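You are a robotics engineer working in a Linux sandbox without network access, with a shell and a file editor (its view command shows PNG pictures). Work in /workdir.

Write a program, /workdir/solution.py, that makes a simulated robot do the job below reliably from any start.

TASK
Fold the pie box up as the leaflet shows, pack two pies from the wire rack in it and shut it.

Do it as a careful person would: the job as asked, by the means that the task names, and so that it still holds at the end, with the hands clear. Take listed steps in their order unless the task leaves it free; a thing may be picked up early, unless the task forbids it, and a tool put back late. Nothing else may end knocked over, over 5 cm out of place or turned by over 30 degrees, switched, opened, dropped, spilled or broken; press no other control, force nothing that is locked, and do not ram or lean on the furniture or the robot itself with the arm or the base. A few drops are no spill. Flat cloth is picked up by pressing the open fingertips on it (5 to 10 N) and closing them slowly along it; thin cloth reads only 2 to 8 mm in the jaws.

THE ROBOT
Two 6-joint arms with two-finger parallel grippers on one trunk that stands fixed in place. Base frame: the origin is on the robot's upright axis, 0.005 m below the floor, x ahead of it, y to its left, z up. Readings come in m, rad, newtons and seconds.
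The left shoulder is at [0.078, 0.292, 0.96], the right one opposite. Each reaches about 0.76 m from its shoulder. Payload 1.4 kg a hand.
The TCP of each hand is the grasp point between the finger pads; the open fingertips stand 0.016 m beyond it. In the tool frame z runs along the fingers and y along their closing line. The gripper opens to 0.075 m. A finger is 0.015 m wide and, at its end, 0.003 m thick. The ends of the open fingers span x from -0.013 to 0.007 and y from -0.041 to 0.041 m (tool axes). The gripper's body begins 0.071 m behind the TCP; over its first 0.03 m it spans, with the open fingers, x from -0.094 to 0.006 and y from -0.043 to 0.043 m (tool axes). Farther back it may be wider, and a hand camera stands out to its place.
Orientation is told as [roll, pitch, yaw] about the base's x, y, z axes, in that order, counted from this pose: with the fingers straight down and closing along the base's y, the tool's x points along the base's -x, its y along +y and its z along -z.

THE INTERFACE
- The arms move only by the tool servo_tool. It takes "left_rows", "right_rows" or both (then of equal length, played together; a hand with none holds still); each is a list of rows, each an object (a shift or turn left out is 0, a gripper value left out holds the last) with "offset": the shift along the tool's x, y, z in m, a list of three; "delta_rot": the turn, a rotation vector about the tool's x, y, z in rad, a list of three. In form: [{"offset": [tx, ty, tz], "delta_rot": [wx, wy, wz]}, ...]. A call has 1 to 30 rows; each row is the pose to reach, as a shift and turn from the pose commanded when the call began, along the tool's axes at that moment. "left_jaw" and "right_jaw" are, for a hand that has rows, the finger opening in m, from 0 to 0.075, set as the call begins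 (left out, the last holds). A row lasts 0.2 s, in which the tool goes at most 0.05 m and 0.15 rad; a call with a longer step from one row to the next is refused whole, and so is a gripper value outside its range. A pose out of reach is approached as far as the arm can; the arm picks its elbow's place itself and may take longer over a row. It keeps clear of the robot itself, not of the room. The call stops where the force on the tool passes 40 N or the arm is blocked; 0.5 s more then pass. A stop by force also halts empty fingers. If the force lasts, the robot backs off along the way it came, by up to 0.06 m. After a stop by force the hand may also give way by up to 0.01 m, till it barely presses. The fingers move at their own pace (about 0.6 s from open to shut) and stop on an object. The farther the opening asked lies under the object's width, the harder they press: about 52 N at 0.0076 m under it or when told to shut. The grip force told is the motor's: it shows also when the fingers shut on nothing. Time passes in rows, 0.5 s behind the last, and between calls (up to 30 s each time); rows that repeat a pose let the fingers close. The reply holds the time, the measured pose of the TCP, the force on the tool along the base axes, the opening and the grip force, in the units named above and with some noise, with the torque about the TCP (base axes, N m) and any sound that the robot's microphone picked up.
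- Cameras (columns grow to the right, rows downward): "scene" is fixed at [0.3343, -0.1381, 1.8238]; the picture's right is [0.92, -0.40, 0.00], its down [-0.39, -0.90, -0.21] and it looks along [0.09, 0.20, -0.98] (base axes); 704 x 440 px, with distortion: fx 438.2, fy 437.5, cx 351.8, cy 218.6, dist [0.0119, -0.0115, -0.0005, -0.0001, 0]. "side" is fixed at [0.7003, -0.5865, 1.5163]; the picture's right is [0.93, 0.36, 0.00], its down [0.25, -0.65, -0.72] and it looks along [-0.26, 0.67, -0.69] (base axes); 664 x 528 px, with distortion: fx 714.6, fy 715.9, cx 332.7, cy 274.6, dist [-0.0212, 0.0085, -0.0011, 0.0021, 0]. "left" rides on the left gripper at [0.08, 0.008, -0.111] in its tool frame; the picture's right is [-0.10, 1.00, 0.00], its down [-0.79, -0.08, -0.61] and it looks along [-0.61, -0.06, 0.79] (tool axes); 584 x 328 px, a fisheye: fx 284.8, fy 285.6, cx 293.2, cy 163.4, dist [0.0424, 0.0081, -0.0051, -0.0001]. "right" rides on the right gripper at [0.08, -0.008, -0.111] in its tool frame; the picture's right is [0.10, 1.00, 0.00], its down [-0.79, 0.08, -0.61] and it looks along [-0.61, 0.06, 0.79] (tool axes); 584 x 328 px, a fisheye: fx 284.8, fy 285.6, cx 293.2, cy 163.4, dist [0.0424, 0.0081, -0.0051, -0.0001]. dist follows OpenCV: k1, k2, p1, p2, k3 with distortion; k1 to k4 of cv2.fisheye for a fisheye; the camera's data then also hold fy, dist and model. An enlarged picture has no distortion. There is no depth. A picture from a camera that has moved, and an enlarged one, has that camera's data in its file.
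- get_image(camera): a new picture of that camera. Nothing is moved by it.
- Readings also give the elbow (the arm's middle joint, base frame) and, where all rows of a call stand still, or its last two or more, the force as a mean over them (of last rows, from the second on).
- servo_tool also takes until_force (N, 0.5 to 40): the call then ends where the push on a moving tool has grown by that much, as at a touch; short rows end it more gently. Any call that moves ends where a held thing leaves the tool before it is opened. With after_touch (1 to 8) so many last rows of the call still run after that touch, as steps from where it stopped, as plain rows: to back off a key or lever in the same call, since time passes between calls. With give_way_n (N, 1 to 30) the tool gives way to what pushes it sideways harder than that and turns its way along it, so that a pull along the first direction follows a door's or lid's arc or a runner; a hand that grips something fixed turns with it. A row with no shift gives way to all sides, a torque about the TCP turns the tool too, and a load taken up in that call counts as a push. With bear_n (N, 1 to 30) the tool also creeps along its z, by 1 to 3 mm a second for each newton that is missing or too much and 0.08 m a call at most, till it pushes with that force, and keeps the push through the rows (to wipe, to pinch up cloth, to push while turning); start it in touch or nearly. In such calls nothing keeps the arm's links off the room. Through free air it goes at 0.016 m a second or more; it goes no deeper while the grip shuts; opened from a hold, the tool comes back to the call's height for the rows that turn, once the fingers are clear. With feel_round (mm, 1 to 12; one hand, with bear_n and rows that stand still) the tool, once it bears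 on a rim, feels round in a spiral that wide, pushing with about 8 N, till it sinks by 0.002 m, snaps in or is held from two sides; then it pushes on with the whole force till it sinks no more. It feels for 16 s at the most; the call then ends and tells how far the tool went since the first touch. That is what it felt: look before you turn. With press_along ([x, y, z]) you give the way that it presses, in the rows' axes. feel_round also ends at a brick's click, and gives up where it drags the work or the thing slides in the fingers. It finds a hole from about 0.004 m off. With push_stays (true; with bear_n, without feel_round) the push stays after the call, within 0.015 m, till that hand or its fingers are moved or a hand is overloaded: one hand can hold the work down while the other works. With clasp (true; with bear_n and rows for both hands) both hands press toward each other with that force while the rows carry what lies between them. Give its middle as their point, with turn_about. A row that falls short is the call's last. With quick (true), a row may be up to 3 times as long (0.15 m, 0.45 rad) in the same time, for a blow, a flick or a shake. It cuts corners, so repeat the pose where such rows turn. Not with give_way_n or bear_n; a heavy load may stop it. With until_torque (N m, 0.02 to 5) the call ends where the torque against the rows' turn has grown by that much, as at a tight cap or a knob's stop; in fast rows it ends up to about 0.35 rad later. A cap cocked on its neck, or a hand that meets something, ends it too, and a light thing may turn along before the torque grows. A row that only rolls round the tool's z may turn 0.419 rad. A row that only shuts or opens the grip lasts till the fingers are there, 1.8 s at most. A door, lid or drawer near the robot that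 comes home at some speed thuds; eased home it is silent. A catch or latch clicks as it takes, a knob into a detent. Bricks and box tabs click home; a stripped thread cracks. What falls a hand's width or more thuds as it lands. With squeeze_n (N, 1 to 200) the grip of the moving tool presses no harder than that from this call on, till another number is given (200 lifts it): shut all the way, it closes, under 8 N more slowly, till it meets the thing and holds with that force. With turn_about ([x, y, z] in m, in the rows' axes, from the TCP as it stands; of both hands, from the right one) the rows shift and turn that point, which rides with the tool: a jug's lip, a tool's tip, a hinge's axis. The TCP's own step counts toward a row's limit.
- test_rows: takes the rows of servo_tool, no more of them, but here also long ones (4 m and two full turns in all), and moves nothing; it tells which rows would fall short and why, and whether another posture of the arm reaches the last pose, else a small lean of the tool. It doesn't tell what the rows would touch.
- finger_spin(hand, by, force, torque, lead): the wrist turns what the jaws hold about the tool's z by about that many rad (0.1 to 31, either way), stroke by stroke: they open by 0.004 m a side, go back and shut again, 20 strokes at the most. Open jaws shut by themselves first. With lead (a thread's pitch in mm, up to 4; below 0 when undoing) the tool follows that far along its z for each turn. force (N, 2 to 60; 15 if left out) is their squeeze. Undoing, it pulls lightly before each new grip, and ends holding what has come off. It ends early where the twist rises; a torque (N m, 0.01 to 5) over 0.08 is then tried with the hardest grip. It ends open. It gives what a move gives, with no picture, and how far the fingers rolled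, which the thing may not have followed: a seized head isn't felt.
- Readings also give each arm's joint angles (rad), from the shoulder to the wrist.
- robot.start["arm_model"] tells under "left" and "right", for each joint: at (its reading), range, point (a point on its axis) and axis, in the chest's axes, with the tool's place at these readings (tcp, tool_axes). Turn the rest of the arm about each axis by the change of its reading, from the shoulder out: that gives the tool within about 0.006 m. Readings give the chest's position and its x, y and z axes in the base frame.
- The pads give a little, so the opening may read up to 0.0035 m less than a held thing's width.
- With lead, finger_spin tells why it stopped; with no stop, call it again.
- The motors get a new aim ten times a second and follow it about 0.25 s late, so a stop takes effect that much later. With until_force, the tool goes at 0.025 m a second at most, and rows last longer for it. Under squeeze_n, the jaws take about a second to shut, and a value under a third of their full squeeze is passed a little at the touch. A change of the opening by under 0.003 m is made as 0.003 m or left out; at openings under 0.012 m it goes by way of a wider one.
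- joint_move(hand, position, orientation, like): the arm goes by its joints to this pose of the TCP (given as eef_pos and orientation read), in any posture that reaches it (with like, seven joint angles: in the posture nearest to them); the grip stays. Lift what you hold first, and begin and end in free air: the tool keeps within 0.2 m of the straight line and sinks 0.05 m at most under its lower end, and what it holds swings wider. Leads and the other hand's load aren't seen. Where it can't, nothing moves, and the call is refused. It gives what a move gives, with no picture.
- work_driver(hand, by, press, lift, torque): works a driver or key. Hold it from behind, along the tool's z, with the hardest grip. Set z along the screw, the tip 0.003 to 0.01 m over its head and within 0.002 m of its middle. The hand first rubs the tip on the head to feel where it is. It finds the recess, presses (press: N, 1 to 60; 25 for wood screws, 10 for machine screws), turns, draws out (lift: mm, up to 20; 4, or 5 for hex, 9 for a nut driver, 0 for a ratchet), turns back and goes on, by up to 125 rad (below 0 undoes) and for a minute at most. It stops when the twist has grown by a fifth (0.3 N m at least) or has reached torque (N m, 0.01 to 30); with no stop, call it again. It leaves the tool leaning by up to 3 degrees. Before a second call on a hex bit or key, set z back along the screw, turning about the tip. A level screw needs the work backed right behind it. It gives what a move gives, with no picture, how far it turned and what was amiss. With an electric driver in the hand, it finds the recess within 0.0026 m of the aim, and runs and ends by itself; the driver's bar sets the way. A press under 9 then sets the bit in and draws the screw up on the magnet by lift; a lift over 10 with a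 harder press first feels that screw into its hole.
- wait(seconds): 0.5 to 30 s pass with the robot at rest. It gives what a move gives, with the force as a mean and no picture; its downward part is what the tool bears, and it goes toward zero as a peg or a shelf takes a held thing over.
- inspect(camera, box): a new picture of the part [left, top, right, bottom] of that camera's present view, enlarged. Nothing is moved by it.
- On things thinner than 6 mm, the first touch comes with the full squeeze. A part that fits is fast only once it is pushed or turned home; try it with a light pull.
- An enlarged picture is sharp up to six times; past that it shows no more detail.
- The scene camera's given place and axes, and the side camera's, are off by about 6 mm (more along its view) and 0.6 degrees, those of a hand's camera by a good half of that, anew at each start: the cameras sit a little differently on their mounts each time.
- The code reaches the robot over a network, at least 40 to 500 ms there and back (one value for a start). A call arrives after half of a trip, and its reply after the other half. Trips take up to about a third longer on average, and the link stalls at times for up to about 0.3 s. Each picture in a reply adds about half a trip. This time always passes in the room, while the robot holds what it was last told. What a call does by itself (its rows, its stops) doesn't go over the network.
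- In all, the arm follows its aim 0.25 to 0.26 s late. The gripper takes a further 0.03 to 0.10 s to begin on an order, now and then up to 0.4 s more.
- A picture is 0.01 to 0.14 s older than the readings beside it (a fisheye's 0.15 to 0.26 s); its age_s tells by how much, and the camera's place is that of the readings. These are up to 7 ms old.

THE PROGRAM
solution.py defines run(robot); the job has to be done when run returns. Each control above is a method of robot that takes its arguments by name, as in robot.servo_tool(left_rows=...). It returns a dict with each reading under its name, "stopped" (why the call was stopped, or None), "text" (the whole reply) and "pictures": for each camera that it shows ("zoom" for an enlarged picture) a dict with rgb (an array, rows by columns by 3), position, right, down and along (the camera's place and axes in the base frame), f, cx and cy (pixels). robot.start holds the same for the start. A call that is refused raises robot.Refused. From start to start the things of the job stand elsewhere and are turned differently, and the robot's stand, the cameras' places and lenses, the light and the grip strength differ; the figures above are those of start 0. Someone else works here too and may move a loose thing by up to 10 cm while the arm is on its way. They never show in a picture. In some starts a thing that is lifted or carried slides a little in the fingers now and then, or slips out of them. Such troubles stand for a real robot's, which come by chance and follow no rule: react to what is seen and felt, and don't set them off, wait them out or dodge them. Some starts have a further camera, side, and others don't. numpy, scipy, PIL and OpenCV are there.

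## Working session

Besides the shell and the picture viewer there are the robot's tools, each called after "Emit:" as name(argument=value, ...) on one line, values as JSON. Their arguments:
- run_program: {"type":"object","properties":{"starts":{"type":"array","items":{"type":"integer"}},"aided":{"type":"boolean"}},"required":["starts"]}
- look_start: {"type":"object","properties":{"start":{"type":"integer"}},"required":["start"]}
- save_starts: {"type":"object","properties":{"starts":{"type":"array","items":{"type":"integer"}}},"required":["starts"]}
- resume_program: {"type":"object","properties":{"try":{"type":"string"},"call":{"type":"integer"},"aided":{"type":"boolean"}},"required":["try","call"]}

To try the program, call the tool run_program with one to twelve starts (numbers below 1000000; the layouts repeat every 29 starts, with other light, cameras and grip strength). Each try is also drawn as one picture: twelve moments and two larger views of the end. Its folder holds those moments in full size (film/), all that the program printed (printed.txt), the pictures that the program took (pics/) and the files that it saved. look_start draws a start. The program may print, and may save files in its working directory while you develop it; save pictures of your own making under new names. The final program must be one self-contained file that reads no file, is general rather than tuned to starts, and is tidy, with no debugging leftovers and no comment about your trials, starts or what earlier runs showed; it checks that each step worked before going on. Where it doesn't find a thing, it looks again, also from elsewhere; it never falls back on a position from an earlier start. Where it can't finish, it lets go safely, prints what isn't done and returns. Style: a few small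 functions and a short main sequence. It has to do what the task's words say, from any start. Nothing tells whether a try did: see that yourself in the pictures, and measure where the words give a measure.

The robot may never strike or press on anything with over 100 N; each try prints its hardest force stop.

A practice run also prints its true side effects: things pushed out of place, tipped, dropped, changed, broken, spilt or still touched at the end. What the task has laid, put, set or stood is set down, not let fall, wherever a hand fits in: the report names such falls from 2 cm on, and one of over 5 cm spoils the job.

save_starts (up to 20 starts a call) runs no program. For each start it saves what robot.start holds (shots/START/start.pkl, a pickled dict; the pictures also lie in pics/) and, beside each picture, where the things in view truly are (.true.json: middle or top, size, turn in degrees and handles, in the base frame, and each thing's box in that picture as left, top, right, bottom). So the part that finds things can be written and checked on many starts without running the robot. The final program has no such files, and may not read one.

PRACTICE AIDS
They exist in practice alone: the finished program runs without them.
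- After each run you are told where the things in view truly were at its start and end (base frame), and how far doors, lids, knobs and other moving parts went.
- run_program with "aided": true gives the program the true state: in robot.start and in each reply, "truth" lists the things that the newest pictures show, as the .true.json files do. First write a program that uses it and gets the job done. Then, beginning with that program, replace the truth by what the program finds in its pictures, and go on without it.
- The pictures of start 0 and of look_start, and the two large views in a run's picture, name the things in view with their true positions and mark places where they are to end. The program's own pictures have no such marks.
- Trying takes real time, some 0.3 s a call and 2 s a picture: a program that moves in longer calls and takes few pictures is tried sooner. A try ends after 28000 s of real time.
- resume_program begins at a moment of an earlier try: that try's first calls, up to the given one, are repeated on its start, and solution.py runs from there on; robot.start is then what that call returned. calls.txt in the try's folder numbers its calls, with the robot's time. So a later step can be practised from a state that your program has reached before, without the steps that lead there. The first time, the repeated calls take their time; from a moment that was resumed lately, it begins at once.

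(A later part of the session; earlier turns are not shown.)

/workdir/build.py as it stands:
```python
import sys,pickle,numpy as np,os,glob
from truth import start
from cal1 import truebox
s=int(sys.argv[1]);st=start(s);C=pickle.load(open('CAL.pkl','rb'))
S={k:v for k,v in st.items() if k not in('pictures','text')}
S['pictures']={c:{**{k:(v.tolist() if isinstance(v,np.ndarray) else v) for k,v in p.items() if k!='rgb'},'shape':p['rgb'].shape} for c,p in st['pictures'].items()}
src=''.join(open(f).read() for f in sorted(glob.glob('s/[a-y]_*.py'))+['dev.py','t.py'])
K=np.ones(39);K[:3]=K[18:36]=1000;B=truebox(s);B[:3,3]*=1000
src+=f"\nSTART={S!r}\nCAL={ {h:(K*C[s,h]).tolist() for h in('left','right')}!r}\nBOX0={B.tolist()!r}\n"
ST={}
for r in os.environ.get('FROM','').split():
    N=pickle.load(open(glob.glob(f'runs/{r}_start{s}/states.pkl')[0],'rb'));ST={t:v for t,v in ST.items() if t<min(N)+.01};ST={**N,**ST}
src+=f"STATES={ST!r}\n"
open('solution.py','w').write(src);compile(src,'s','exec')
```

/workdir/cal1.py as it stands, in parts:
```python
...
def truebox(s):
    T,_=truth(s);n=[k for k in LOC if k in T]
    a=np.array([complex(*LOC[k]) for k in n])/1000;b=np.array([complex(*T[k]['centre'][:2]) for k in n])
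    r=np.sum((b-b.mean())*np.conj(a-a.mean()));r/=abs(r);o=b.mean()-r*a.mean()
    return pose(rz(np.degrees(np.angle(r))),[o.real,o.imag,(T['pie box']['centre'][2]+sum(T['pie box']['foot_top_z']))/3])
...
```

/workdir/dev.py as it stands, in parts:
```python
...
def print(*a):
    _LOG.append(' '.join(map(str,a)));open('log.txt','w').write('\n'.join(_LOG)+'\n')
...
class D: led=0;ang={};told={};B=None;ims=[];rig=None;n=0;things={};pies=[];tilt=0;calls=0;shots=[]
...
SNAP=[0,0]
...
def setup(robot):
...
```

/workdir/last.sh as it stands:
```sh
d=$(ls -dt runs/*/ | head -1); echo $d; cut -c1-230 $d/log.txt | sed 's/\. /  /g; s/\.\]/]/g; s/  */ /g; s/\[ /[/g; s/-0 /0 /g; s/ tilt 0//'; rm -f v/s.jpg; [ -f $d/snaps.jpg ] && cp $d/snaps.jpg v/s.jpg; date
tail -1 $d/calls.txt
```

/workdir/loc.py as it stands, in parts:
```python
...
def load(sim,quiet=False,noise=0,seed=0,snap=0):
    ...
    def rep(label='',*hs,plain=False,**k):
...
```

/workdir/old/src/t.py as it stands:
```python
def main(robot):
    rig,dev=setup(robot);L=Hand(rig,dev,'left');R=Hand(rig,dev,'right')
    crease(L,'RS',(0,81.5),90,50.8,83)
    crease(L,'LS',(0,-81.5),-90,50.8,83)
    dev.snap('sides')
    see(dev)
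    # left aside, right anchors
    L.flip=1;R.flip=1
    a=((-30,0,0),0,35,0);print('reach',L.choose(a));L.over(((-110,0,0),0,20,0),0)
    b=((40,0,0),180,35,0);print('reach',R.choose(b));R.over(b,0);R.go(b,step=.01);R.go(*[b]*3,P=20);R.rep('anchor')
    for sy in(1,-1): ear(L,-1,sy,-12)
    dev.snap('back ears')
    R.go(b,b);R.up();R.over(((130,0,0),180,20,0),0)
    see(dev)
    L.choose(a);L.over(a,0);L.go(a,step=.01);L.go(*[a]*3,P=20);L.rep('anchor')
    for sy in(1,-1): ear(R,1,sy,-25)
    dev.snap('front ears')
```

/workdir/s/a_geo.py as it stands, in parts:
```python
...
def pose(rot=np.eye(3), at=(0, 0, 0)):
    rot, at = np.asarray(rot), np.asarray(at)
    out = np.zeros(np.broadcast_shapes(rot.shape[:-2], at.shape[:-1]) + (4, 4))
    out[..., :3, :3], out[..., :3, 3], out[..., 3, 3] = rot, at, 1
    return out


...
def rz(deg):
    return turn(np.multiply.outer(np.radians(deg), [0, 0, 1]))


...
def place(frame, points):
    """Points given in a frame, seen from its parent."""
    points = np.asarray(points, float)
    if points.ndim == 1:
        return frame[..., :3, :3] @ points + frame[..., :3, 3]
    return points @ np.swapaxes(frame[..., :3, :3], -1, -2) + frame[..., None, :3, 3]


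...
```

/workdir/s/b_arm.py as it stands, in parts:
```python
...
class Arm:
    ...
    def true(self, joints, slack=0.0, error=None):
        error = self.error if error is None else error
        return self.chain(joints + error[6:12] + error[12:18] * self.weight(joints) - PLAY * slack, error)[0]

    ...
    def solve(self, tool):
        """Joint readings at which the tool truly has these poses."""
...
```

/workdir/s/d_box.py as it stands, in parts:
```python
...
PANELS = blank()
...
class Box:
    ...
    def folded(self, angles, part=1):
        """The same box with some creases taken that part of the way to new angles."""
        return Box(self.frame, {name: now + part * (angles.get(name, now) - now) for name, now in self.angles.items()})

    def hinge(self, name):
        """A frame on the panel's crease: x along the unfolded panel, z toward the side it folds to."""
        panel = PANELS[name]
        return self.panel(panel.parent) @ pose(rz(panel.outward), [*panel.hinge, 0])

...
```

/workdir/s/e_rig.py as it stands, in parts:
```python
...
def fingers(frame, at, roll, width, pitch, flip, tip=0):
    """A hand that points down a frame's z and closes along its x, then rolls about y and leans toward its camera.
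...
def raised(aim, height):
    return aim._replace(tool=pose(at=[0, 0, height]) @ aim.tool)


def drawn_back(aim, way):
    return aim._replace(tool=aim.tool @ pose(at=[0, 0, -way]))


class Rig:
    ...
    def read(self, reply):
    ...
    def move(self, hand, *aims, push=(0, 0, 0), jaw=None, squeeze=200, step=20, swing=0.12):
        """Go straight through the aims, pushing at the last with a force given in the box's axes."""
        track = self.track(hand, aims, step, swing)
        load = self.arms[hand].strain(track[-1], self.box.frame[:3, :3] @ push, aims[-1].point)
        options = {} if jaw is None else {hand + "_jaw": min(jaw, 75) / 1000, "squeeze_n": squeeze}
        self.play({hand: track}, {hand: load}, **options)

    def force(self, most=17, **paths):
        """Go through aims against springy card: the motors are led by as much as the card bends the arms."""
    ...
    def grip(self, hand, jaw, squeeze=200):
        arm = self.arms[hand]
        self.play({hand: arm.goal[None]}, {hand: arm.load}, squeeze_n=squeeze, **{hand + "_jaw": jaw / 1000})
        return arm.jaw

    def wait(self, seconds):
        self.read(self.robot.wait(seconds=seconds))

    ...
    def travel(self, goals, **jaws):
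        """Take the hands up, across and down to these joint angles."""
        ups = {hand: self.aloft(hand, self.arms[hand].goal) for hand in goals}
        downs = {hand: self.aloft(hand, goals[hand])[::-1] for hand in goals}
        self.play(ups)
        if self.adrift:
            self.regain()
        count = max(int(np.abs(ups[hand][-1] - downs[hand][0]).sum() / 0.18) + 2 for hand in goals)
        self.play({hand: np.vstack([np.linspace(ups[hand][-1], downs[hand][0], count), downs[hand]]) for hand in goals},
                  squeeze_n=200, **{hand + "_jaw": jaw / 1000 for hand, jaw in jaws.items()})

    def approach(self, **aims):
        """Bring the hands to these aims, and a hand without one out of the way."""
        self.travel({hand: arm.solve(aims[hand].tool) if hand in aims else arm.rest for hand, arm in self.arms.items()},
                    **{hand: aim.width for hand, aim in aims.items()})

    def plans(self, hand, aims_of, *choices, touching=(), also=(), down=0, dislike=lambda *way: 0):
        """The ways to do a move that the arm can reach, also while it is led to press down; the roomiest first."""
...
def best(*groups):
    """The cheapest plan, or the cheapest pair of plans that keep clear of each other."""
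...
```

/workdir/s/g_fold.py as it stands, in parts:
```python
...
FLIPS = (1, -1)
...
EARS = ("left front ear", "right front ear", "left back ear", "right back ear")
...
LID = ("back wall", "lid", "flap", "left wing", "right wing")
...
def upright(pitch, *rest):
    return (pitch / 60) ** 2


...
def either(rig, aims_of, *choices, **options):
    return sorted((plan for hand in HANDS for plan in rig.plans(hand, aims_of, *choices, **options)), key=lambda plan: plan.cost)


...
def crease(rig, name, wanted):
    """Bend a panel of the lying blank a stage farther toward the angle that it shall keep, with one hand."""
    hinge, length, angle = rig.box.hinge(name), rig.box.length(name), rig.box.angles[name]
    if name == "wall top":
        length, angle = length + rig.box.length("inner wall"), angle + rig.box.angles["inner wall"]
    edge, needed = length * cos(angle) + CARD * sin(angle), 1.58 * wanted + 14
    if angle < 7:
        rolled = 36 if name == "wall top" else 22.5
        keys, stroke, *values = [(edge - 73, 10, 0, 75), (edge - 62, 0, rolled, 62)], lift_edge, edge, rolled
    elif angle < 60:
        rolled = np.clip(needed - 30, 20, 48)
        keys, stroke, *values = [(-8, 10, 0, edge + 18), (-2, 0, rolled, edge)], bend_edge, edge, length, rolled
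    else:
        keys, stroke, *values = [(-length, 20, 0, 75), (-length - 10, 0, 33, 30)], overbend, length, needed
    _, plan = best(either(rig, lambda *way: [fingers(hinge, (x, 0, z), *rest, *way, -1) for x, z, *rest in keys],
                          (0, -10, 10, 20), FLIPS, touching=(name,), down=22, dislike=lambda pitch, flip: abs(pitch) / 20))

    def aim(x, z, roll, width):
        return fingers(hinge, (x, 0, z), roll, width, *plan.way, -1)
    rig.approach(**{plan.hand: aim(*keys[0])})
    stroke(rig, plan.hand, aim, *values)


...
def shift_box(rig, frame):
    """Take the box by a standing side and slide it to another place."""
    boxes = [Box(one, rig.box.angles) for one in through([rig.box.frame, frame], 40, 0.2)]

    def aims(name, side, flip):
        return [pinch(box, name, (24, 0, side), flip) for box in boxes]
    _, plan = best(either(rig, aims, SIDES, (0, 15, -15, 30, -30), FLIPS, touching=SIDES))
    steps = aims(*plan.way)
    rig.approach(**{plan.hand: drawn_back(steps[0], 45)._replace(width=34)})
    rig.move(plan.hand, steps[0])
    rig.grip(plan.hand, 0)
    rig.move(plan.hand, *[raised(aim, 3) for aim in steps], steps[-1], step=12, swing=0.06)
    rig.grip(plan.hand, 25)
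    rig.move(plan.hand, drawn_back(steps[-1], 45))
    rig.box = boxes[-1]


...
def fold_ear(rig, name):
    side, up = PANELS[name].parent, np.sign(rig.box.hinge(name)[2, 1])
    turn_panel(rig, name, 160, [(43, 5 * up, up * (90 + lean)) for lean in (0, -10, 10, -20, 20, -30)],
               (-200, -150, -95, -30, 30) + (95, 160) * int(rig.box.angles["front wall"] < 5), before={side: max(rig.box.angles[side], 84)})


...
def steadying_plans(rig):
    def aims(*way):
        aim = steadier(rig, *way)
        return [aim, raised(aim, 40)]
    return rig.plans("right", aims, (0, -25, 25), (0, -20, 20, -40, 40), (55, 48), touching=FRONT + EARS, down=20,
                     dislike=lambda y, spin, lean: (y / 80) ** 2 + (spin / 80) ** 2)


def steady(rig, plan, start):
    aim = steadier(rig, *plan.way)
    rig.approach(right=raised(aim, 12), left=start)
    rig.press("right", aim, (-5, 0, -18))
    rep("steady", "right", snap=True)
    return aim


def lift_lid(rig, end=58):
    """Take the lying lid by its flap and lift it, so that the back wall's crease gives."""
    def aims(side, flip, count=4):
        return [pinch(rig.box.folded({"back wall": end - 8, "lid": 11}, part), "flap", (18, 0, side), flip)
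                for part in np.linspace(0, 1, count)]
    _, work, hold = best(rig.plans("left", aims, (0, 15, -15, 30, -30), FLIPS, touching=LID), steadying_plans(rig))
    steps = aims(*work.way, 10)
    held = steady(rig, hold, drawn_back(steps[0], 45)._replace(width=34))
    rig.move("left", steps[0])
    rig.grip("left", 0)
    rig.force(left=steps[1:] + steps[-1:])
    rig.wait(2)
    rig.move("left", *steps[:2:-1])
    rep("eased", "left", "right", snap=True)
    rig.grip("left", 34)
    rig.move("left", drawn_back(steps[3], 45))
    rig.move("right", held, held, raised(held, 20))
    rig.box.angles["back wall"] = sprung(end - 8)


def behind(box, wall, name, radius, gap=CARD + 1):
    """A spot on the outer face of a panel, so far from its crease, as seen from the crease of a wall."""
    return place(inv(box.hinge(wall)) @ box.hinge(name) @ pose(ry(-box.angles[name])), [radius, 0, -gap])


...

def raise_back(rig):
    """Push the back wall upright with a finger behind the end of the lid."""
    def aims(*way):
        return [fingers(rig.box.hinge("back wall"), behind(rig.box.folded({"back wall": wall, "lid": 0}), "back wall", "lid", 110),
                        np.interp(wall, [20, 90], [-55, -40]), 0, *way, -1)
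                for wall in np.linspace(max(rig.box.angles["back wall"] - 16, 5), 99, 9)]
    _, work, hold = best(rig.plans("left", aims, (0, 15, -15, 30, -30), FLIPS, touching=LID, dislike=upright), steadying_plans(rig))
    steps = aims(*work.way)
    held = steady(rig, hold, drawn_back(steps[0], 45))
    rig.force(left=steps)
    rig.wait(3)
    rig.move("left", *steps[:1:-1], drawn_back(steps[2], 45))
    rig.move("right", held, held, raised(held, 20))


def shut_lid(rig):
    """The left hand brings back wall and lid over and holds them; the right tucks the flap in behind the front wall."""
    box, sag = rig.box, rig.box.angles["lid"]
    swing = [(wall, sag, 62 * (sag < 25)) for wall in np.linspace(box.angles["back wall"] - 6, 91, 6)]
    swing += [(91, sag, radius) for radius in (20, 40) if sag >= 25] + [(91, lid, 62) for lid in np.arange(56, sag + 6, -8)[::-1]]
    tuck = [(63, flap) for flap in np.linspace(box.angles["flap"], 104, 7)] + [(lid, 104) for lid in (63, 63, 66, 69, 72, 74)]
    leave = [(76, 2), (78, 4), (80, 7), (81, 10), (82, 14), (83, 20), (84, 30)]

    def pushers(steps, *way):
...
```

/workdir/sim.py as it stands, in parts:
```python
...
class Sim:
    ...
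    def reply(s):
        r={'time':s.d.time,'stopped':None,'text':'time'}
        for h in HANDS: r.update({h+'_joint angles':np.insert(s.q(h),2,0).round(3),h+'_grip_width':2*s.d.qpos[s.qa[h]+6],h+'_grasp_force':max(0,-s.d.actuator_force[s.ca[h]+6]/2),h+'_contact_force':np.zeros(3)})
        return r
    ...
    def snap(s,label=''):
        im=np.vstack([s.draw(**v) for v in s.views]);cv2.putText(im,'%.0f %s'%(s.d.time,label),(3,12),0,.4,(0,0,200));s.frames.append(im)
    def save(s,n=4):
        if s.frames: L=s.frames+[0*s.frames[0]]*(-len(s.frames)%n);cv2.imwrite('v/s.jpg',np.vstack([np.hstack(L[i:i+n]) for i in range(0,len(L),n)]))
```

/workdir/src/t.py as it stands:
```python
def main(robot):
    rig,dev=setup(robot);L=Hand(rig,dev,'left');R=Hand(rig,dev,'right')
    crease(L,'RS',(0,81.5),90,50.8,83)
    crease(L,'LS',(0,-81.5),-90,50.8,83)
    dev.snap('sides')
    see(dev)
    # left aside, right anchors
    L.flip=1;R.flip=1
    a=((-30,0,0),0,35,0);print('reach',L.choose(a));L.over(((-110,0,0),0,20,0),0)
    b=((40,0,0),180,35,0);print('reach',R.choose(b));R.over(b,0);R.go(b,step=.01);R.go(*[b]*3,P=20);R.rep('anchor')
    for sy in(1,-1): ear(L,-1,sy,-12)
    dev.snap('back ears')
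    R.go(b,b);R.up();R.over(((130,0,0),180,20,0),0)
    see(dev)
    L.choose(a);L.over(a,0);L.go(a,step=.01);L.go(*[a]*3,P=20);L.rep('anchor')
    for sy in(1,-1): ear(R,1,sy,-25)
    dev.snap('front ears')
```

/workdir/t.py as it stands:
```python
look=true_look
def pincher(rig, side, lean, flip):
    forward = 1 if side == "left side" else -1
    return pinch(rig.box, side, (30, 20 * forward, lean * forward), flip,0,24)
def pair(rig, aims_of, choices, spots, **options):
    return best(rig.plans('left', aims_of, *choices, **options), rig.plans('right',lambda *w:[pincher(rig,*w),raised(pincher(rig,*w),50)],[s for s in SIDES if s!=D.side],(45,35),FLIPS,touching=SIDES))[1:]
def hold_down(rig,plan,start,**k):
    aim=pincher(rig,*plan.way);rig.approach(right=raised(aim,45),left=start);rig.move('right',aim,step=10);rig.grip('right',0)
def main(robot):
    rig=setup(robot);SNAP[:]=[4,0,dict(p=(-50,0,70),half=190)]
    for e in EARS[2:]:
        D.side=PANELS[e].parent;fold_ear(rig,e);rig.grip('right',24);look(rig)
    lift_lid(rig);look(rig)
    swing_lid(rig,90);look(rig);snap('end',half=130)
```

```bash
cd /workdir && grep -n " 121[3-8]\.[0-9] s" runs/054_start1/calls.txt; cat truth.py; python3 - <<'E'
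from truth import *
import numpy as np,json
T=json.load(open('shots/1/pics/000_scene.true.json'))
T=T if isinstance(T,list) else T['things']
for t in T:
    if t['name'] in('pie','wire rack'): print(t)
E
```

```text
551:551 1215.2 s servo_tool
552:552 1215.6 s get_image
553:553 1216.2 s get_image
554:554 1217.9 s servo_tool
import json,pickle,numpy as np
def truth(s):
    T={};pies=[]
    for c in ['scene','side','left','right']:
        try: t=json.load(open(f'shots/{s}/pics/000_{c}.true.json'))['things']
        except: continue
        for x in t:
            if x['name']=='pie':
                if x['centre'] not in [p['centre'] for p in pies]: pies.append(x)
            else: T[x['name']]=x
    return T,pies
def start(s): return pickle.load(open(f'shots/{s}/start.pkl','rb'))
if __name__=='__main__':
  names=set()
  for s in range(40):
    T,pies=truth(s)
    names|=set(T)
    b=T['pie box'];f=T.get('pie box lid',T.get('pie box back wall'))
    d=-(np.array(f['centre'])-b['centre'])
    st=start(s)
    print(s,b['centre'],'front %.0f'%np.degrees(np.arctan2(d[1],d[0])),[(p['centre'][:2],p['yaw']) for p in pies],len(T),st['pictures']['scene']['position'],st['pictures']['scene']['f'],st['pictures'].get('side',{}).get('position'),st['left_eef_pos'],st['right_eef_pos'])
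  print(names)
{'name': 'pie', 'centre': [0.383, -0.16, 0.751], 'size': [0.05, 0.094, 0.027], 'yaw': -173.0, 'tilt': 0, 'foot_top_z': [0.737, 0.765], 'box': [442, 249, 492, 285]}
{'name': 'pie', 'centre': [0.471, -0.155, 0.751], 'size': [0.05, 0.094, 0.027], 'yaw': -180.0, 'tilt': 0, 'foot_top_z': [0.737, 0.765], 'box': [467, 213, 494, 248]}
{'name': 'wire rack', 'centre': [0.427, -0.157, 0.73], 'size': [0.122, 0.189, 0.014], 'yaw': 93.0, 'tilt': 0, 'foot_top_z': [0.723, 0.737], 'box': [431, 199, 494, 299]}
```

```bash
cd /workdir && python3 - <<'E'
s=open('s/g_fold.py').read()
a=s.index('def lift_lid');b=s.index('def behind')
open('old/lift_lid.py','w').write(s[a:b])
s=s[:a]+s[b:]
a=s.index('def raise_back');b=s.index('def shut_lid')
s=s[:a]+'''def raise_back(rig):
    """Lift the lid with a finger under its flap and push on till the back wall stands upright."""
    box, start = rig.box, rig.box.angles["back wall"]

    def aims(*way):
        bent = [box] + [box.folded({"back wall": wall, "lid": min(wall - start, 10) + box.angles["lid"]})
                        for wall in np.linspace(start + 5, 92, 10)]
        return [fingers(box.hinge("back wall"), behind(one, "back wall", "flap", 15), i - 50, 0, *way, -1) for i, one in enumerate(bent)]
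    _, work, hold = best(rig.plans("left", aims, (0, 15, -15, 30, -30), FLIPS, touching=LID, dislike=upright), steadying_plans(rig))
    steps = aims(*work.way)
    held = steady(rig, hold, drawn_back(steps[0], 50))
    rig.move("left", steps[0]._replace(tool=pose(at=-28 * box.frame[:3, 0]) @ steps[0].tool))
    rig.force(left=steps + steps[-1:])
    rig.wait(3)
    rig.move("left", *steps[:3:-1], drawn_back(steps[4], 45))
    rig.move("right", held, held, raised(held, 20))


'''+s[b:]
s=s.replace("rolled = np.clip(needed - 30, 20, 48)","rolled = np.clip(needed - 2 * angle, 15, 48)")
open('s/g_fold.py','w').write(s)
E
cat > s/h_pies.py <<'E'


# ---------------------------------------------------------------- packing

def pack_pie(rig, pie, y):
    """Set a pie down in the box, so far from its middle."""
    def aims(spin, pitch, flip):
        bed = rig.box.frame @ pose(rz(spin), [-5, y, 15.5])
        return [drawn_back(fingers(frame, (0, 0, 2), 0, width, pitch, flip), -9) for frame, width in ((pie, 75), (bed, 58))]
    _, plan = best(either(rig, aims, (90, -90), (0, 10, -10, 20, -20, 30, 40), FLIPS, dislike=lambda spin, pitch, flip: upright(pitch)))
    hand, (take, put) = plan.hand, aims(*plan.way)
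    rig.approach(**{hand: raised(take, 40)})
    rig.move(hand, take, step=10)
    rig.grip(hand, 0, squeeze=4)
    rig.wait(1.5)
    rep("pie %.1f" % rig.reply[hand + "_grasp_force"], hand, snap=True)
    rig.travel({hand: rig.arms[hand].solve(raised(put, 60).tool)})
    rig.move(hand, raised(put, 10), step=10)
    rig.move(hand, put, step=3)
    rep("set", hand, snap=True)
    rig.grip(hand, 58)
    rig.move(hand, raised(put, 60), step=10)
E
sed -i 's/^                  squeeze_n=200, \*\*{hand + "_jaw": jaw \/ 1000 for hand, jaw in jaws.items()})/                  **{hand + "_jaw": jaw \/ 1000 for hand, jaw in jaws.items()}, **{"squeeze_n": 200} if jaws else {})/' s/e_rig.py
cat > x.py <<'E'
from loc import *
import sys
B=pose(rz(-93),[.365,.134,truebox(1)[2,3]])
s=Sim(1,B=B,rest=dict(LS=88,RS=88,LF=80,RF=80,LB=90,RB=90,FW=50,WT=50,IW=50,LW=92,RW=89,FL=float(sys.argv[1])),ang={})
for n in('FW','WT','IW','LF','RF'): s.d.joint(n).qpos=np.pi/2
s.click=True;s.d.eq_active[2:]=1;s.wait(1);s.views=[dict(az=180,el=5,at=(-.03,0,.08),sc=800,hide=('RS','RW'))]
G,rig=load(s,snap=3)
try:
    G['raise_back'](rig);s.wait(3);G['rep']('end')
except Exception: traceback.print_exc()
s.save()
E
for m in 52; do python3 x.py $m | sed 's/WT:rf-*1 [0-9]*//g; s/pie[^ ]* [0-9]*//g' | tail -16; done
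```

```text
plan 0.45 [('l', 0.15, (15, 1)), ('r', 0.27, (0, 40, 55))]
steady t12 [0 0 0] -0/0 | |e[0 1 -3] w-0 |
force t15 [0 0 0] -0/0 | |e[-3 1 2] w-0 |
force t17 [0 0 0] -0/0 |BW5 LID4 FL55 |e[-3 1 -2] w-0 |
force t19 [0 0 0] -0/0 |BW13 LID10 FL57 |e[-3 1 -3] w-0 | FL:lf-1 2
force t20 [0 0 0] 0/0 |BW21 |e[-3 1 -1] w-0 | FL:lf-1 2
force t22 [0 0 0] 0/0 |BW31 FL60 |e[-2 1 0] w-0 | FL:lf-1 2
force t24 [0 0 0] 0/0 |BW41 |e[1 0 1] w-0 | FL:lf-1 2
force t25 [0 0 0] 0/0 |BW50 |e[2 0 3] w-0 | FL:lf-1 2
force t27 [0 0 0] 0/0 |BW60 |e[2 -1 1] w-0 | FL:lf-1 2
force t29 [0 0 0] 0/0 |BW69 |e[1 0 1] w-0 | FL:lf1 3
force t30 [0 0 0] 0/0 |BW79 |e[1 0 1] w-0 | FL:lf1 3
force t32 [0 0 0] 0/0 |BW89 |e[2 -1 1] w-0 | FL:lf1 3
force t33 [0 0 0] 0/0 | |e[1 -1 1] w-0 | FL:lf1 3
end t44 [0 0 0] -0/0 |BW43 LID-1 FL52 |
```

```bash
cd /workdir && python3 - <<'E'
s=open('t.py').read()
s=s[:s.index('def main')]+'''def main(robot):
    rig=setup(robot);SNAP[:]=[5,0,dict(p=(-30,0,70),half=170)]
    crease(rig,'flap',50);look(rig)
    for e in EARS[2:]:
        D.side=PANELS[e].parent;fold_ear(rig,e);rig.grip('right',24);look(rig)
    raise_back(rig);look(rig)
    pies=sorted(D.pies,key=lambda p:-p['centre'][0]);print(pies)
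    for p,y in zip(pies,(33,-33)): pack_pie(rig,pose(rz(p['yaw']),np.array(p['centre'])*1000),y)
    look(rig);print([place(inv(rig.box.frame),np.array(p['centre'])*1000) for p in D.pies])
    shut_lid(rig);look(rig);snap('end',half=130)
'''
open('t.py','w').write(s)
E
FROM="032 040 041 042 043 052 053 054" python3 build.py 1
```

```text
(no output)
```

Emit:
resume_program(try="054_start1", call=553, aided=true)

```text
start 1: the program ran to its end; ended at 1460 s after 110 calls; force stops 0; side effects: none; picture: runs/056_start1/film.png
truly, at the start (base frame, m): pie box middle [0.352, 0.151, 0.725], turned 23.0 degrees; pie middle [0.383, -0.16, 0.751], turned -173.0 degrees; pie box inside top [0.351, 0.152, 0.726], turned 23.0 degrees; pie middle [0.471, -0.155, 0.751], turned -180.0 degrees; wire rack middle [0.427, -0.157, 0.73], turned 93.0 degrees; pie box inner wall middle [0.41, 0.01, 0.725], turned to -0.0 degrees (shut 90.0, open 0.0); pie box wall top middle [0.399, 0.036, 0.725], turned to -0.0 degrees (shut 90.0, open 0.0); pie box left front ear middle [0.289, 0.022, 0.725], turned to -0.0 degrees (shut 90.0, open 0.0); pie box back wall middle [0.315, 0.238, 0.725], turned to -0.0 degrees (shut 90.0, open 0.0); pie box left back ear middle [0.217, 0.197, 0.725], turned to 0.0 degrees (shut 90.0, open 0.0); pie box left side middle [0.253, 0.109, 0.725], turned to 0.0 degrees (shut 90.0, open 0.0); pie box front wall middle [0.388, 0.063, 0.725], turned to -0.0 degrees (shut 90.0, open 0.0); pie box lid middle [0.281, 0.321, 0.725], turned to 0.0 degrees (shut 90.0, open 0.0); pie box left lid wing middle [0.191, 0.287, 0.725], turned to 0.0 degrees (shut 90.0, open 0.0); pie box right back ear middle [0.415, 0.279, 0.725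], turned to 0.0 degrees (shut 90.0, open 0.0); pie box right side middle [0.451, 0.192, 0.725], turned to -0.0 degrees (shut 90.0, open 0.0)
truly, at the end (base frame, m): pie box middle [0.371, 0.119, 0.725], turned -2.0 degrees; pie middle [0.406, 0.121, 0.74], turned 179.0 degrees; pie box inside top [0.371, 0.121, 0.726], turned -2.0 degrees; pie middle [0.34, 0.123, 0.74], turned 178.0 degrees; napkin middle [0.351, -0.435, 0.745], its own corners [[0.298, -0.457, 0.726], [0.361, -0.526, 0.729], [0.409, -0.491, 0.727], [0.353, -0.308, 0.726]], 28% lying open; pie box lid flap middle [0.379, 0.377, 0.743], turned to 59.8 degrees (shut 90.0, open 0.0); pie box left lid wing middle [0.301, 0.308, 0.744], turned to 91.7 degrees (shut 90.0, open 0.0); pie box lid middle [0.377, 0.303, 0.725], turned to -0.0 degrees (shut 90.0, open 0.0); pie box right lid wing middle [0.455, 0.304, 0.744], turned to 88.8 degrees (shut 90.0, open 0.0); pie box left back ear middle [0.32, 0.185, 0.751], turned to 92.9 degrees (shut 90.0, open 0.0); wire rack middle [0.427, -0.157, 0.73], turned 93.0 degrees; pie box back wall middle [0.374, 0.214, 0.725], turned to 0.0 degrees (shut 90.0, open 0.0); pie box right back ear middle [0.427, 0.182, 0.751], turned to 92.5 degrees (shut 90.0, open 0.0); pie box left side middle [0.29, 0.121, 0.751], turned to 89.3 degrees (shut 90.0, open 0.0); pie box right side middle [0.453, 0.116, 0.751], turned to 89.2 degrees (shut 90.0, open 0.0); teal t-shirt middle [0.45, 0.777, 0.747], its own corners (two of the hem, then the upper outer ends) [[0.36, 0.763, 0.725], [0.426, 0.7, 0.739], [0.499, 0.686, 0.734], [0.421, 0.88, 0.725]], the middle of its top edge [0.554, 0.737, 0.738], 24% lying open
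truly, parts that move: pie box inner wall turns from 90 (shut) to 0 (open) degrees: -0 at the start, -0 to 89 on the way, 88.9 at the end; pie box wall top turns from 90 (shut) to 0 (open) degrees: -0 at the start, -0 to 90.3 on the way, 90.3 at the end; pie box left front ear turns from 90 (shut) to 0 (open) degrees: -0 at the start, -0 to 90.1 on the way, 89.6 at the end; pie box back wall turns from 90 (shut) to 0 (open) degrees: -0 at the start, -0.6 to -0 on the way, 0 at the end; pie box left back ear turns from 90 (shut) to 0 (open) degrees: 0 at the start, 0 to 161.2 on the way, 92.9 at the end; pie box left side turns from 90 (shut) to 0 (open) degrees: 0 at the start, 0 to 89.5 on the way, 89.3 at the end; pie box front wall turns from 90 (shut) to 0 (open) degrees: -0 at the start, -0 to 90.5 on the way, 89.4 at the end; pie box lid turns from 90 (shut) to 0 (open) degrees: 0 at the start, 0 to 9.8 on the way, -0 at the end
```

```bash
cd /workdir && sh last.sh
```

```text
runs/056_start1/
resume 1216.2 1215.2
plan 0.21 [('l', 0.21, (0, 1))]
bent t1237 [4 0 0] -0/0 |LS89 RS89 LB74 RB80 FL106 LW92 RW89 LF90 RF90 FW89 WT90 IW89 |e[1 0 2] w9 P[-2 0 -9]
look t1247 [0 0 0] -0/0 |FL60
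plan 4.37 [('l', 0.48, ((43, np.float64(5.0), np.float64(100.0)), 1, 0)), ('r', 0.04, ('right side', 45, -1))]
ready t1261 [0 3 0] -0/0 | |e[2 -1 0] w34 P[0 0 0]
shut t1264 [0 3 0] -0/0 | |e[0 -1 -1] w2 P[0 0 1]
force t1270 [0 3 1] 1/0 |LB160 |e[-3 0 -1] w2 P[1 -1 1]
force t1271 [1 2 1] 1/0 | |e[-3 -1 -1] w2 P[1 0 2]
turned t1274 [1 2 1] 1/0 | |e[-3 -1 -1] w2 P[1 0 2]
look t1291 [0 0 0] 0/0 |LB93
plan 8.94 [('l', 0.26, ((43, np.float64(-5.0), np.float64(-90.0)), 1, 0)), ('r', 0.05, ('left side', 45, 1))]
ready t1305 [-1 3 0] 0/0 | |e[-1 1 2] w34 P[0 0 -1]
shut t1308 [-1 3 0] 0/0 | |e[-1 1 1] w2 P[0 0 0]
force t1314 [-1 3 0] 0/0 |RB159 |e[0 0 0] w2 P[0 0 -1]
force t1315 [-1 3 0] 0/0 | |e[0 0 0] w2 P[0 0 -1]
turned t1318 [-1 3 0] 0/0 | |e[0 0 0] w2 P[0 0 -1]
look t1335 [0 0 0] 0/0 |RB92
plan 0.33 [('l', 0.07, (0, 1)), ('r', 0.21, (0, 20, 48))]
steady t1351 [0 0 0] 0/0 | |e[-1 -1 -2] w0 P[-4 0 -15]
force t1354 [0 0 0] 0/0 | |e[-1 1 -1] w0 P[0 0 1]
force t1357 [0 0 0] 0/0 |LID4 |e[-2 1 -3] w0 P[0 0 1]
force t1359 [0 0 0] 0/0 |LID10 FL65 |e[-5 1 -2] w0 P[1 0 1]
force t1361 [-1 0 0] 0/0 |LID0 FL60 |e[4 -1 4] w0 P[0 0 0]
force t1362 [-1 0 0] 0/0 | |e[-1 -1 1] w0 P[0 0 -1]
force t1364 [-1 0 0] 0/0 | |e[0 0 0] w0 P[0 0 0]
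force t1367 [-1 0 0] 0/0 | |e[-1 0 0] w0 P[0 0 0]
force t1368 [-1 0 0] 0/0 | |e[-2 -1 -2] w0 P[0 0 0]
force t1370 [-1 0 0] 0/0 | |e[-1 1 0] w0 P[0 0 0]
force t1372 [-1 0 0] 0/0 | |e[-1 1 1] w0 P[0 0 -1]
force t1374 [-1 0 0] 0/0 | |e[0 -1 -2] w0 P[0 0 0]
force t1375 [-1 0 0] 0/0 | |e[0 -1 -2] w0 P[0 0 1]
look t1395 [0 0 0] 0/0 |
[{'name': 'pie', 'centre': [0.471, -0.155, 0.751], 'size': [0.05, 0.094, 0.027], 'yaw': -180.0, 'tilt': 0, 'foot_top_z': [0.737, 0.765]}, {'name': 'pie', 'centre': [0.383, -0.16, 0.751], 'size': [0.05, 0.094, 0.027], 'yaw': -173.0
plan 0.43 [('r', 0.43, (-90, 20, 1))]
pie 4.2 t1409 [0 0 0] 0/0 | |e[1 0 -1] w43 P[0 0 0]
set t1420 [0 0 0] 0/0 | |e[1 0 1] w43 P[0 0 0]
plan 0.17 [('r', 0.17, (-90, 10, 1))]
pie 3.2 t1436 [0 0 0] 0/0 | |e[0 -1 -1] w44 P[0 0 1]
set t1447 [0 0 0] 0/0 | |e[2 0 -2] w44 P[0 0 0]
look t1459 [0 0 0] 0/0 |
[array([-3.22 , 34.909, 15.333]), array([-2.916, -31.121, 15.333])]
EXC Trouble('out of reach') [('run', 987), ('main', 1007), ('shut_lid', 873), ('best', 554)]
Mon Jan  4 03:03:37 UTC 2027
663 1460.0 s get_image
```

```bash
cd /workdir
python3 - <<'E'
s=open('s/g_fold.py').read()
a=s.index('def raise_back');b=s.index('def shut_lid')
s=s[:a]+open('old/lift_lid.py').read().replace("(18, 0, side)","(24, 0, side)").replace("width=34","width=28")+'''def raise_back(rig):
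    """Push the back wall upright with a finger behind the end of the lid."""
    def aims(*way):
        return [fingers(rig.box.hinge("back wall"), behind(rig.box.folded({"back wall": wall, "lid": 0}), "back wall", "lid", 110),
                        np.interp(wall, [20, 90], [-55, -40]), 0, *way, -1)
                for wall in np.linspace(max(rig.box.angles["back wall"] - 16, 5), 99, 9)]
    _, work, hold = best(rig.plans("left", aims, (0, 15, -15, 30, -30), FLIPS, touching=LID, dislike=upright), steadying_plans(rig))
    steps = aims(*work.way)
    held = steady(rig, hold, drawn_back(steps[0], 55))
    rig.force(left=steps)
    rig.wait(3)
    rig.move("left", *steps[:1:-1], drawn_back(steps[2], 55))
    rig.move("right", held, held, raised(held, 20))


'''+s[b:]
s=s.replace("rolled = np.clip(needed - 2 * angle, 15, 48)","rolled = np.clip(needed - 30, 20, 48)")
open('s/g_fold.py','w').write(s)
E
cat > t.py <<'E'
look=true_look
def main(robot):
    rig=setup(robot);SNAP[:]=[5,0,dict(p=(-30,0,70),half=170)]
    lift_lid(rig);look(rig)
    raise_back(rig);look(rig)
    shut_lid(rig);look(rig);snap('end',half=130)
E
FROM="032 040 041 042 043 052 053 054 056" python3 build.py 1
```

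```text
(no output)
```

Emit:
resume_program(try="056_start1", call=663, aided=true)

```text
start 1: the program ran to its end; ended at 1676 s after 120 calls; force stops 0; side effects: none; picture: runs/057_start1/film.png
truly, at the start (base frame, m): pie box middle [0.352, 0.151, 0.725], turned 23.0 degrees; pie middle [0.383, -0.16, 0.751], turned -173.0 degrees; pie box inside top [0.351, 0.152, 0.726], turned 23.0 degrees; pie middle [0.471, -0.155, 0.751], turned -180.0 degrees; wire rack middle [0.427, -0.157, 0.73], turned 93.0 degrees; pie box inner wall middle [0.41, 0.01, 0.725], turned to -0.0 degrees (shut 90.0, open 0.0); pie box wall top middle [0.399, 0.036, 0.725], turned to -0.0 degrees (shut 90.0, open 0.0); pie box left front ear middle [0.289, 0.022, 0.725], turned to -0.0 degrees (shut 90.0, open 0.0); pie box back wall middle [0.315, 0.238, 0.725], turned to -0.0 degrees (shut 90.0, open 0.0); pie box left back ear middle [0.217, 0.197, 0.725], turned to 0.0 degrees (shut 90.0, open 0.0); pie box left side middle [0.253, 0.109, 0.725], turned to 0.0 degrees (shut 90.0, open 0.0); pie box front wall middle [0.388, 0.063, 0.725], turned to -0.0 degrees (shut 90.0, open 0.0); pie box lid middle [0.281, 0.321, 0.725], turned to 0.0 degrees (shut 90.0, open 0.0); pie box left lid wing middle [0.191, 0.287, 0.725], turned to 0.0 degrees (shut 90.0, open 0.0); pie box right back ear middle [0.415, 0.279, 0.725], turned to 0.0 degrees (shut 90.0, open 0.0); pie box right side middle [0.451, 0.192, 0.725], turned to -0.0 degrees (shut 90.0, open 0.0)
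truly, at the end (base frame, m): pie box middle [0.365, 0.121, 0.725], turned -3.0 degrees; pie middle [0.399, 0.122, 0.74], turned 177.0 degrees; pie box inside top [0.365, 0.123, 0.726], turned -3.0 degrees; napkin middle [0.351, -0.435, 0.745], its own corners [[0.298, -0.457, 0.726], [0.361, -0.526, 0.729], [0.409, -0.491, 0.727], [0.353, -0.308, 0.726]], 28% lying open; pie box left back ear middle [0.316, 0.191, 0.751], turned to 89.5 degrees (shut 90.0, open 0.0); pie box back wall middle [0.369, 0.191, 0.751], turned to 87.7 degrees (shut 90.0, open 0.0); wire rack middle [0.427, -0.157, 0.73], turned 93.0 degrees; pie box right back ear middle [0.422, 0.184, 0.751], turned to 89.5 degrees (shut 90.0, open 0.0); pie box left lid wing middle [0.289, 0.131, 0.753], turned to 90.8 degrees (shut 90.0, open 0.0); pie box lid middle [0.365, 0.129, 0.773], turned to 95.3 degrees (shut 90.0, open 0.0); pie box left side middle [0.284, 0.126, 0.751], turned to 89.8 degrees (shut 90.0, open 0.0); pie box right lid wing middle [0.443, 0.122, 0.753], turned to 88.8 degrees (shut 90.0, open 0.0); pie box right side middle [0.446, 0.117, 0.751], turned to 89.8 degrees (shut 90.0, open 0.0); teal t-shirt middle [0.45, 0.777, 0.747], its own corners (two of the hem, then the upper outer ends) [[0.36, 0.763, 0.725], [0.426, 0.7, 0.739], [0.499, 0.686, 0.734], [0.421, 0.88, 0.725]], the middle of its top edge [0.554, 0.737, 0.738], 24% lying open; pie box wall top middle [0.361, 0.056, 0.776], turned to 90.3 degrees (shut 90.0, open 0.0); pie box left front ear middle [0.309, 0.059, 0.751], turned to 89.6 degrees (shut 90.0, open 0.0)
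truly, parts that move: pie box inner wall turns from 90 (shut) to 0 (open) degrees: -0 at the start, -0 to 89 on the way, 88.9 at the end; pie box wall top turns from 90 (shut) to 0 (open) degrees: -0 at the start, -0 to 90.3 on the way, 90.3 at the end; pie box left front ear turns from 90 (shut) to 0 (open) degrees: -0 at the start, -0 to 90 on the way, 89.6 at the end; pie box back wall turns from 90 (shut) to 0 (open) degrees: -0 at the start, -0.6 to 90.6 on the way, 87.7 at the end; pie box left back ear turns from 90 (shut) to 0 (open) degrees: 0 at the start, 0 to 161.2 on the way, 89.5 at the end; pie box left side turns from 90 (shut) to 0 (open) degrees: 0 at the start, 0 to 89.8 on the way, 89.8 at the end; pie box front wall turns from 90 (shut) to 0 (open) degrees: -0 at the start, -0 to 90.5 on the way, 89.4 at the end; pie box lid turns from 90 (shut) to 0 (open) degrees: 0 at the start, 0 to 95.3 on the way, 95.3 at the end
```

```bash
cd /workdir && sh last.sh
```

```text
runs/057_start1/
resume 1460.0 1458.9
plan 0.32 [('l', 0.02, (30, 1)), ('r', 0.25, (25, 20, 55))]
steady t1475 [0 1 0] -0/0 |LS89 RS89 LB93 RB92 FL60 LW92 RW89 LF90 RF90 FW90 WT90 IW89 |e[0 -1 -3] w0 P[-4 0 -16]
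force t1480 [0 1 0] -0/0 |BW4 LID3 |e[0 -2 0] w2 P[0 0 0]
force t1481 [0 1 0] -0/0 |BW9 LID6 |e[0 -1 0] w2 P[0 1 0]
force t1483 [-1 1 0] -0/0 |BW12 LID10 |e[-1 -1 -1] w2 P[0 1 0]
force t1484 [-1 1 1] -0/1 |BW16 LID12 |e[-1 -3 -1] w2 P[0 1 0]
force t1487 [-1 1 1] -0/1 | |e[-1 -2 -2] w2 P[1 0 2]
force t1488 [-1 1 1] -0/1 | |e[-1 -1 1] w2 P[1 1 0]
force t1490 [-2 2 0] -0/0 | |e[-1 1 -1] w2 P[1 0 1]
force t1491 [-2 2 0] -0/0 |FL58 |e[0 1 1] w2 P[1 0 1]
force t1493 [-2 2 0] -1/0 | |e[0 1 0] w2 P[1 0 0]
force t1495 [-2 2 0] -0/0 | |e[0 1 0] w2 P[1 0 0]
eased t1501 [-3 1 0] -0/0 |LID0 FL62 |e[-2 -1 -1] w2 P[1 0 1] |e[0 -2 -3] w0 P[-4 0 -16]
look t1517 [0 0 0] 0/0 |BW19
plan 0.34 [('l', 0.09, (0, 1)), ('r', 0.23, (0, 20, 48))]
steady t1534 [-1 0 0] 0/0 | |e[0 -2 -2] w0 P[-5 0 -16]
force t1536 [-1 0 0] 0/0 | |e[-1 -2 -1] w0 P[0 0 0]
force t1538 [-1 0 0] 0/0 | |e[-2 2 -2] w0 P[0 0 1]
force t1541 [-1 0 0] 0/0 | |e[-1 -1 0] w0 P[0 0 1]
force t1542 [-1 0 0] 0/0 |LID4 |e[-1 -1 0] w0 P[0 0 1]
force t1544 [-1 0 0] 0/0 |LID7 |e[-2 0 -1] w0 P[0 0 1]
force t1546 [-1 0 0] 0/0 | |e[-1 0 0] w0 P[0 0 1]
force t1548 [-1 0 0] 0/0 | |e[-1 1 1] w0 P[0 0 1]
force t1551 [-1 0 0] 0/0 |BW82 |e[0 0 1] w0 P[0 0 0]
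force t1553 [-1 0 0] 0/0 |BW91 LID12 |e[-1 0 1] w0 P[1 0 0]
look t1573 [0 0 0] 0/0 |BW43 LID1
plan 0.59 [('l', 0.44, (15, 1)), ('r', 0.0, (0, -1))]
plan 0.86 [('l', 0.44, (15, 1)), ('r', 0.26, (25, 20, 55))]
steady t1590 [0 0 0] 0/0 | |e[-1 -2 -2] w0 P[-4 0 -15]
force t1593 [0 0 0] 0/0 | |e[-3 1 0] w74 P[1 0 -1]
force t1594 [0 0 0] 0/0 |BW48 |e[0 -2 -3] w74 P[0 0 0]
force t1596 [0 0 0] 0/0 |BW58 |e[-2 0 -2] w74 P[0 0 1]
force t1598 [0 0 0] 0/0 |BW70 |e[0 2 -1] w74 P[0 -1 1]
force t1599 [0 0 0] 0/0 |BW79 LID3 |e[-2 0 0] w74 P[1 0 0]
force t1601 [0 0 0] 0/0 |BW89 |e[-1 0 1] w74 P[1 0 0]
force t1602 [0 0 0] 0/0 |LID9 |e[-1 0 0] w74 P[0 -1 0]
force t1604 [0 0 0] 0/0 |LID15 |e[-2 1 1] w74 P[2 0 -1]
force t1605 [0 0 0] 0/0 |LID23 |e[-2 0 0] w74 P[2 0 -1]
force t1607 [0 0 0] 0/0 |LID32 |e[0 0 -1] w74 P[0 -1 0]
force t1608 [0 0 0] 0/0 |LID38 |e[-2 0 0] w74 P[2 0 -1]
force t1609 [0 0 0] 0/0 |LID47 |e[-2 1 -1] w74 P[2 0 -1]
force t1611 [0 0 0] 0/0 |LID56 |e[-2 1 -1] w71 P[2 0 -1]
released t1614 [8 -2 0] -2/0 |LID53 |e[2 0 0] w71 P[1 0 0]
force t1615 [8 -2 0] -2/0 | |e[1 0 1] w71 P[0 0 -1]
force t1616 [9 -1 0] -2/0 |LID57 |e[1 0 2] w71 P[0 0 -2]
force t1617 [9 -1 0] -2/0 | |e[1 0 1] w71 P[0 0 -2]
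force t1627 [9 -1 0] -2/0 |FL73 |e[-1 1 0] w71 P[1 1 -3] |e[3 2 2] w0 P[-1 0 -1]
force t1628 [5 -2 0] -3/0 |LID62 FL81 |e[-2 2 -1] w71 P[1 1 -2] |e[0 -2 -4] w0 P[0 0 0]
force t1630 [5 -2 0] -3/0 | |e[-2 2 -1] w71 P[1 1 -2] |e[2 -2 -1] w0 P[-1 0 0]
force t1631 [5 -2 0] -3/0 |FL88 |e[-2 1 -1] w71 P[1 0 -1] |e[1 -3 -2] w0 P[-2 0 0]
force t1632 [5 -2 0] -3/0 |FL94 |e[-1 1 -1] w71 P[2 0 -1] |e[0 -2 0] w0 P[-3 0 0]
force t1634 [5 -2 0] -3/0 |BW86 LID67 FL96 |e[-1 0 -1] w71 P[2 0 -1] |e[-2 1 3] w0 P[-2 0 0]
force t1635 [4 -2 0] -3/0 |FL100 |e[-1 0 -1] w71 P[1 -1 0] |e[-2 0 1] w0 P[-2 0 0]
force t1636 [4 -2 0] -3/0 | |e[-1 0 -1] w71 P[2 -1 -1] |e[0 -1 0] w0 P[-2 0 0]
force t1637 [4 -2 0] -3/0 | |e[-1 0 -1] w71 P[2 -1 0] |e[0 -1 0] w0 P[-2 0 0]
force t1638 [4 -2 0] -3/0 |LID71 |e[-1 -1 0] w71 P[1 -1 -1] |e[-2 -1 0] w0 P[-2 0 0]
force t1640 [4 -2 0] -3/0 |LID73 |e[0 -1 0] w71 P[1 -1 -1] |e[1 0 0] w0 P[-2 0 -1]
force t1641 [4 -2 0] -3/0 |LB91 LID77 FL98 |e[-1 0 -1] w68 P[0 -1 -1] |e[1 -2 -1] w0 P[-3 0 -1]
force t1642 [4 -2 0] -3/0 |RB90 |e[-1 0 0] w68 P[1 -1 -1] |e[1 -2 1] w0 P[-4 0 -2]
force t1644 [4 -2 0] -3/0 |LID80 |e[0 -1 0] w68 P[1 -1 -1] |e[-1 -1 -1] w0 P[-3 1 -1]
force t1645 [4 -2 0] -2/0 |FL93 |e[-1 -1 0] w68 P[1 0 -1] |e[-3 1 0] w0 P[-2 1 -1]
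force t1646 [5 -2 0] -2/0 |LID82 |e[0 -1 1] w68 P[1 0 -2] |e[-4 0 3] w0 P[-2 0 0]
force t1648 [5 -2 0] -2/0 | |e[1 0 0] w68 P[1 0 -2] |e[-4 -1 1] w0 P[0 0 0]
force t1649 [5 -2 0] -2/0 | |e[0 0 1] w68 P[0 0 -2] |e[-1 -1 -1] w0 P[1 0 0]
force t1650 [5 -2 0] -2/0 |LID84 |e[-1 0 1] w68 P[1 1 -3] |e[0 1 -1] w0 P[1 0 1]
force t1651 [5 -2 0] -2/0 | |e[0 0 1] w68 P[1 1 -4] |e[-1 -1 -1] w0 P[1 0 1]
tucked t1651 [5 -2 0] -2/0 | |e[0 0 1] w68 P[1 1 -4]
force t1653 [5 -2 0] -2/0 |LID91 FL88 |e[-1 1 -3] w65 P[0 0 -1]
force t1654 [5 -2 0] -2/0 |LID93 |e[0 0 -2] w65 P[-2 0 1]
force t1655 [5 -2 0] -2/0 |FL86 |e[-1 1 0] w65 P[-1 0 1]
pressed t1663 [3 -2 0] -2/0 | |e[-6 -3 -4] w65 P[-2 0 -19]
up t1666 [1 -7 0] -1/0 | |e[-3 0 -1] w65 P[1 0 0]
look t1674 [0 0 0] -0/0 |
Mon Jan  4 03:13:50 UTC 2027
783 1676.0 s inspect
```

```bash
cd /workdir
cp -r s old/s_057; python3 -c "
import cv2;i=cv2.imread('v/s.jpg');print(i.shape);cv2.imwrite('v/s.jpg',i[-632:])"
```

```text
(1264, 1600, 3)
```

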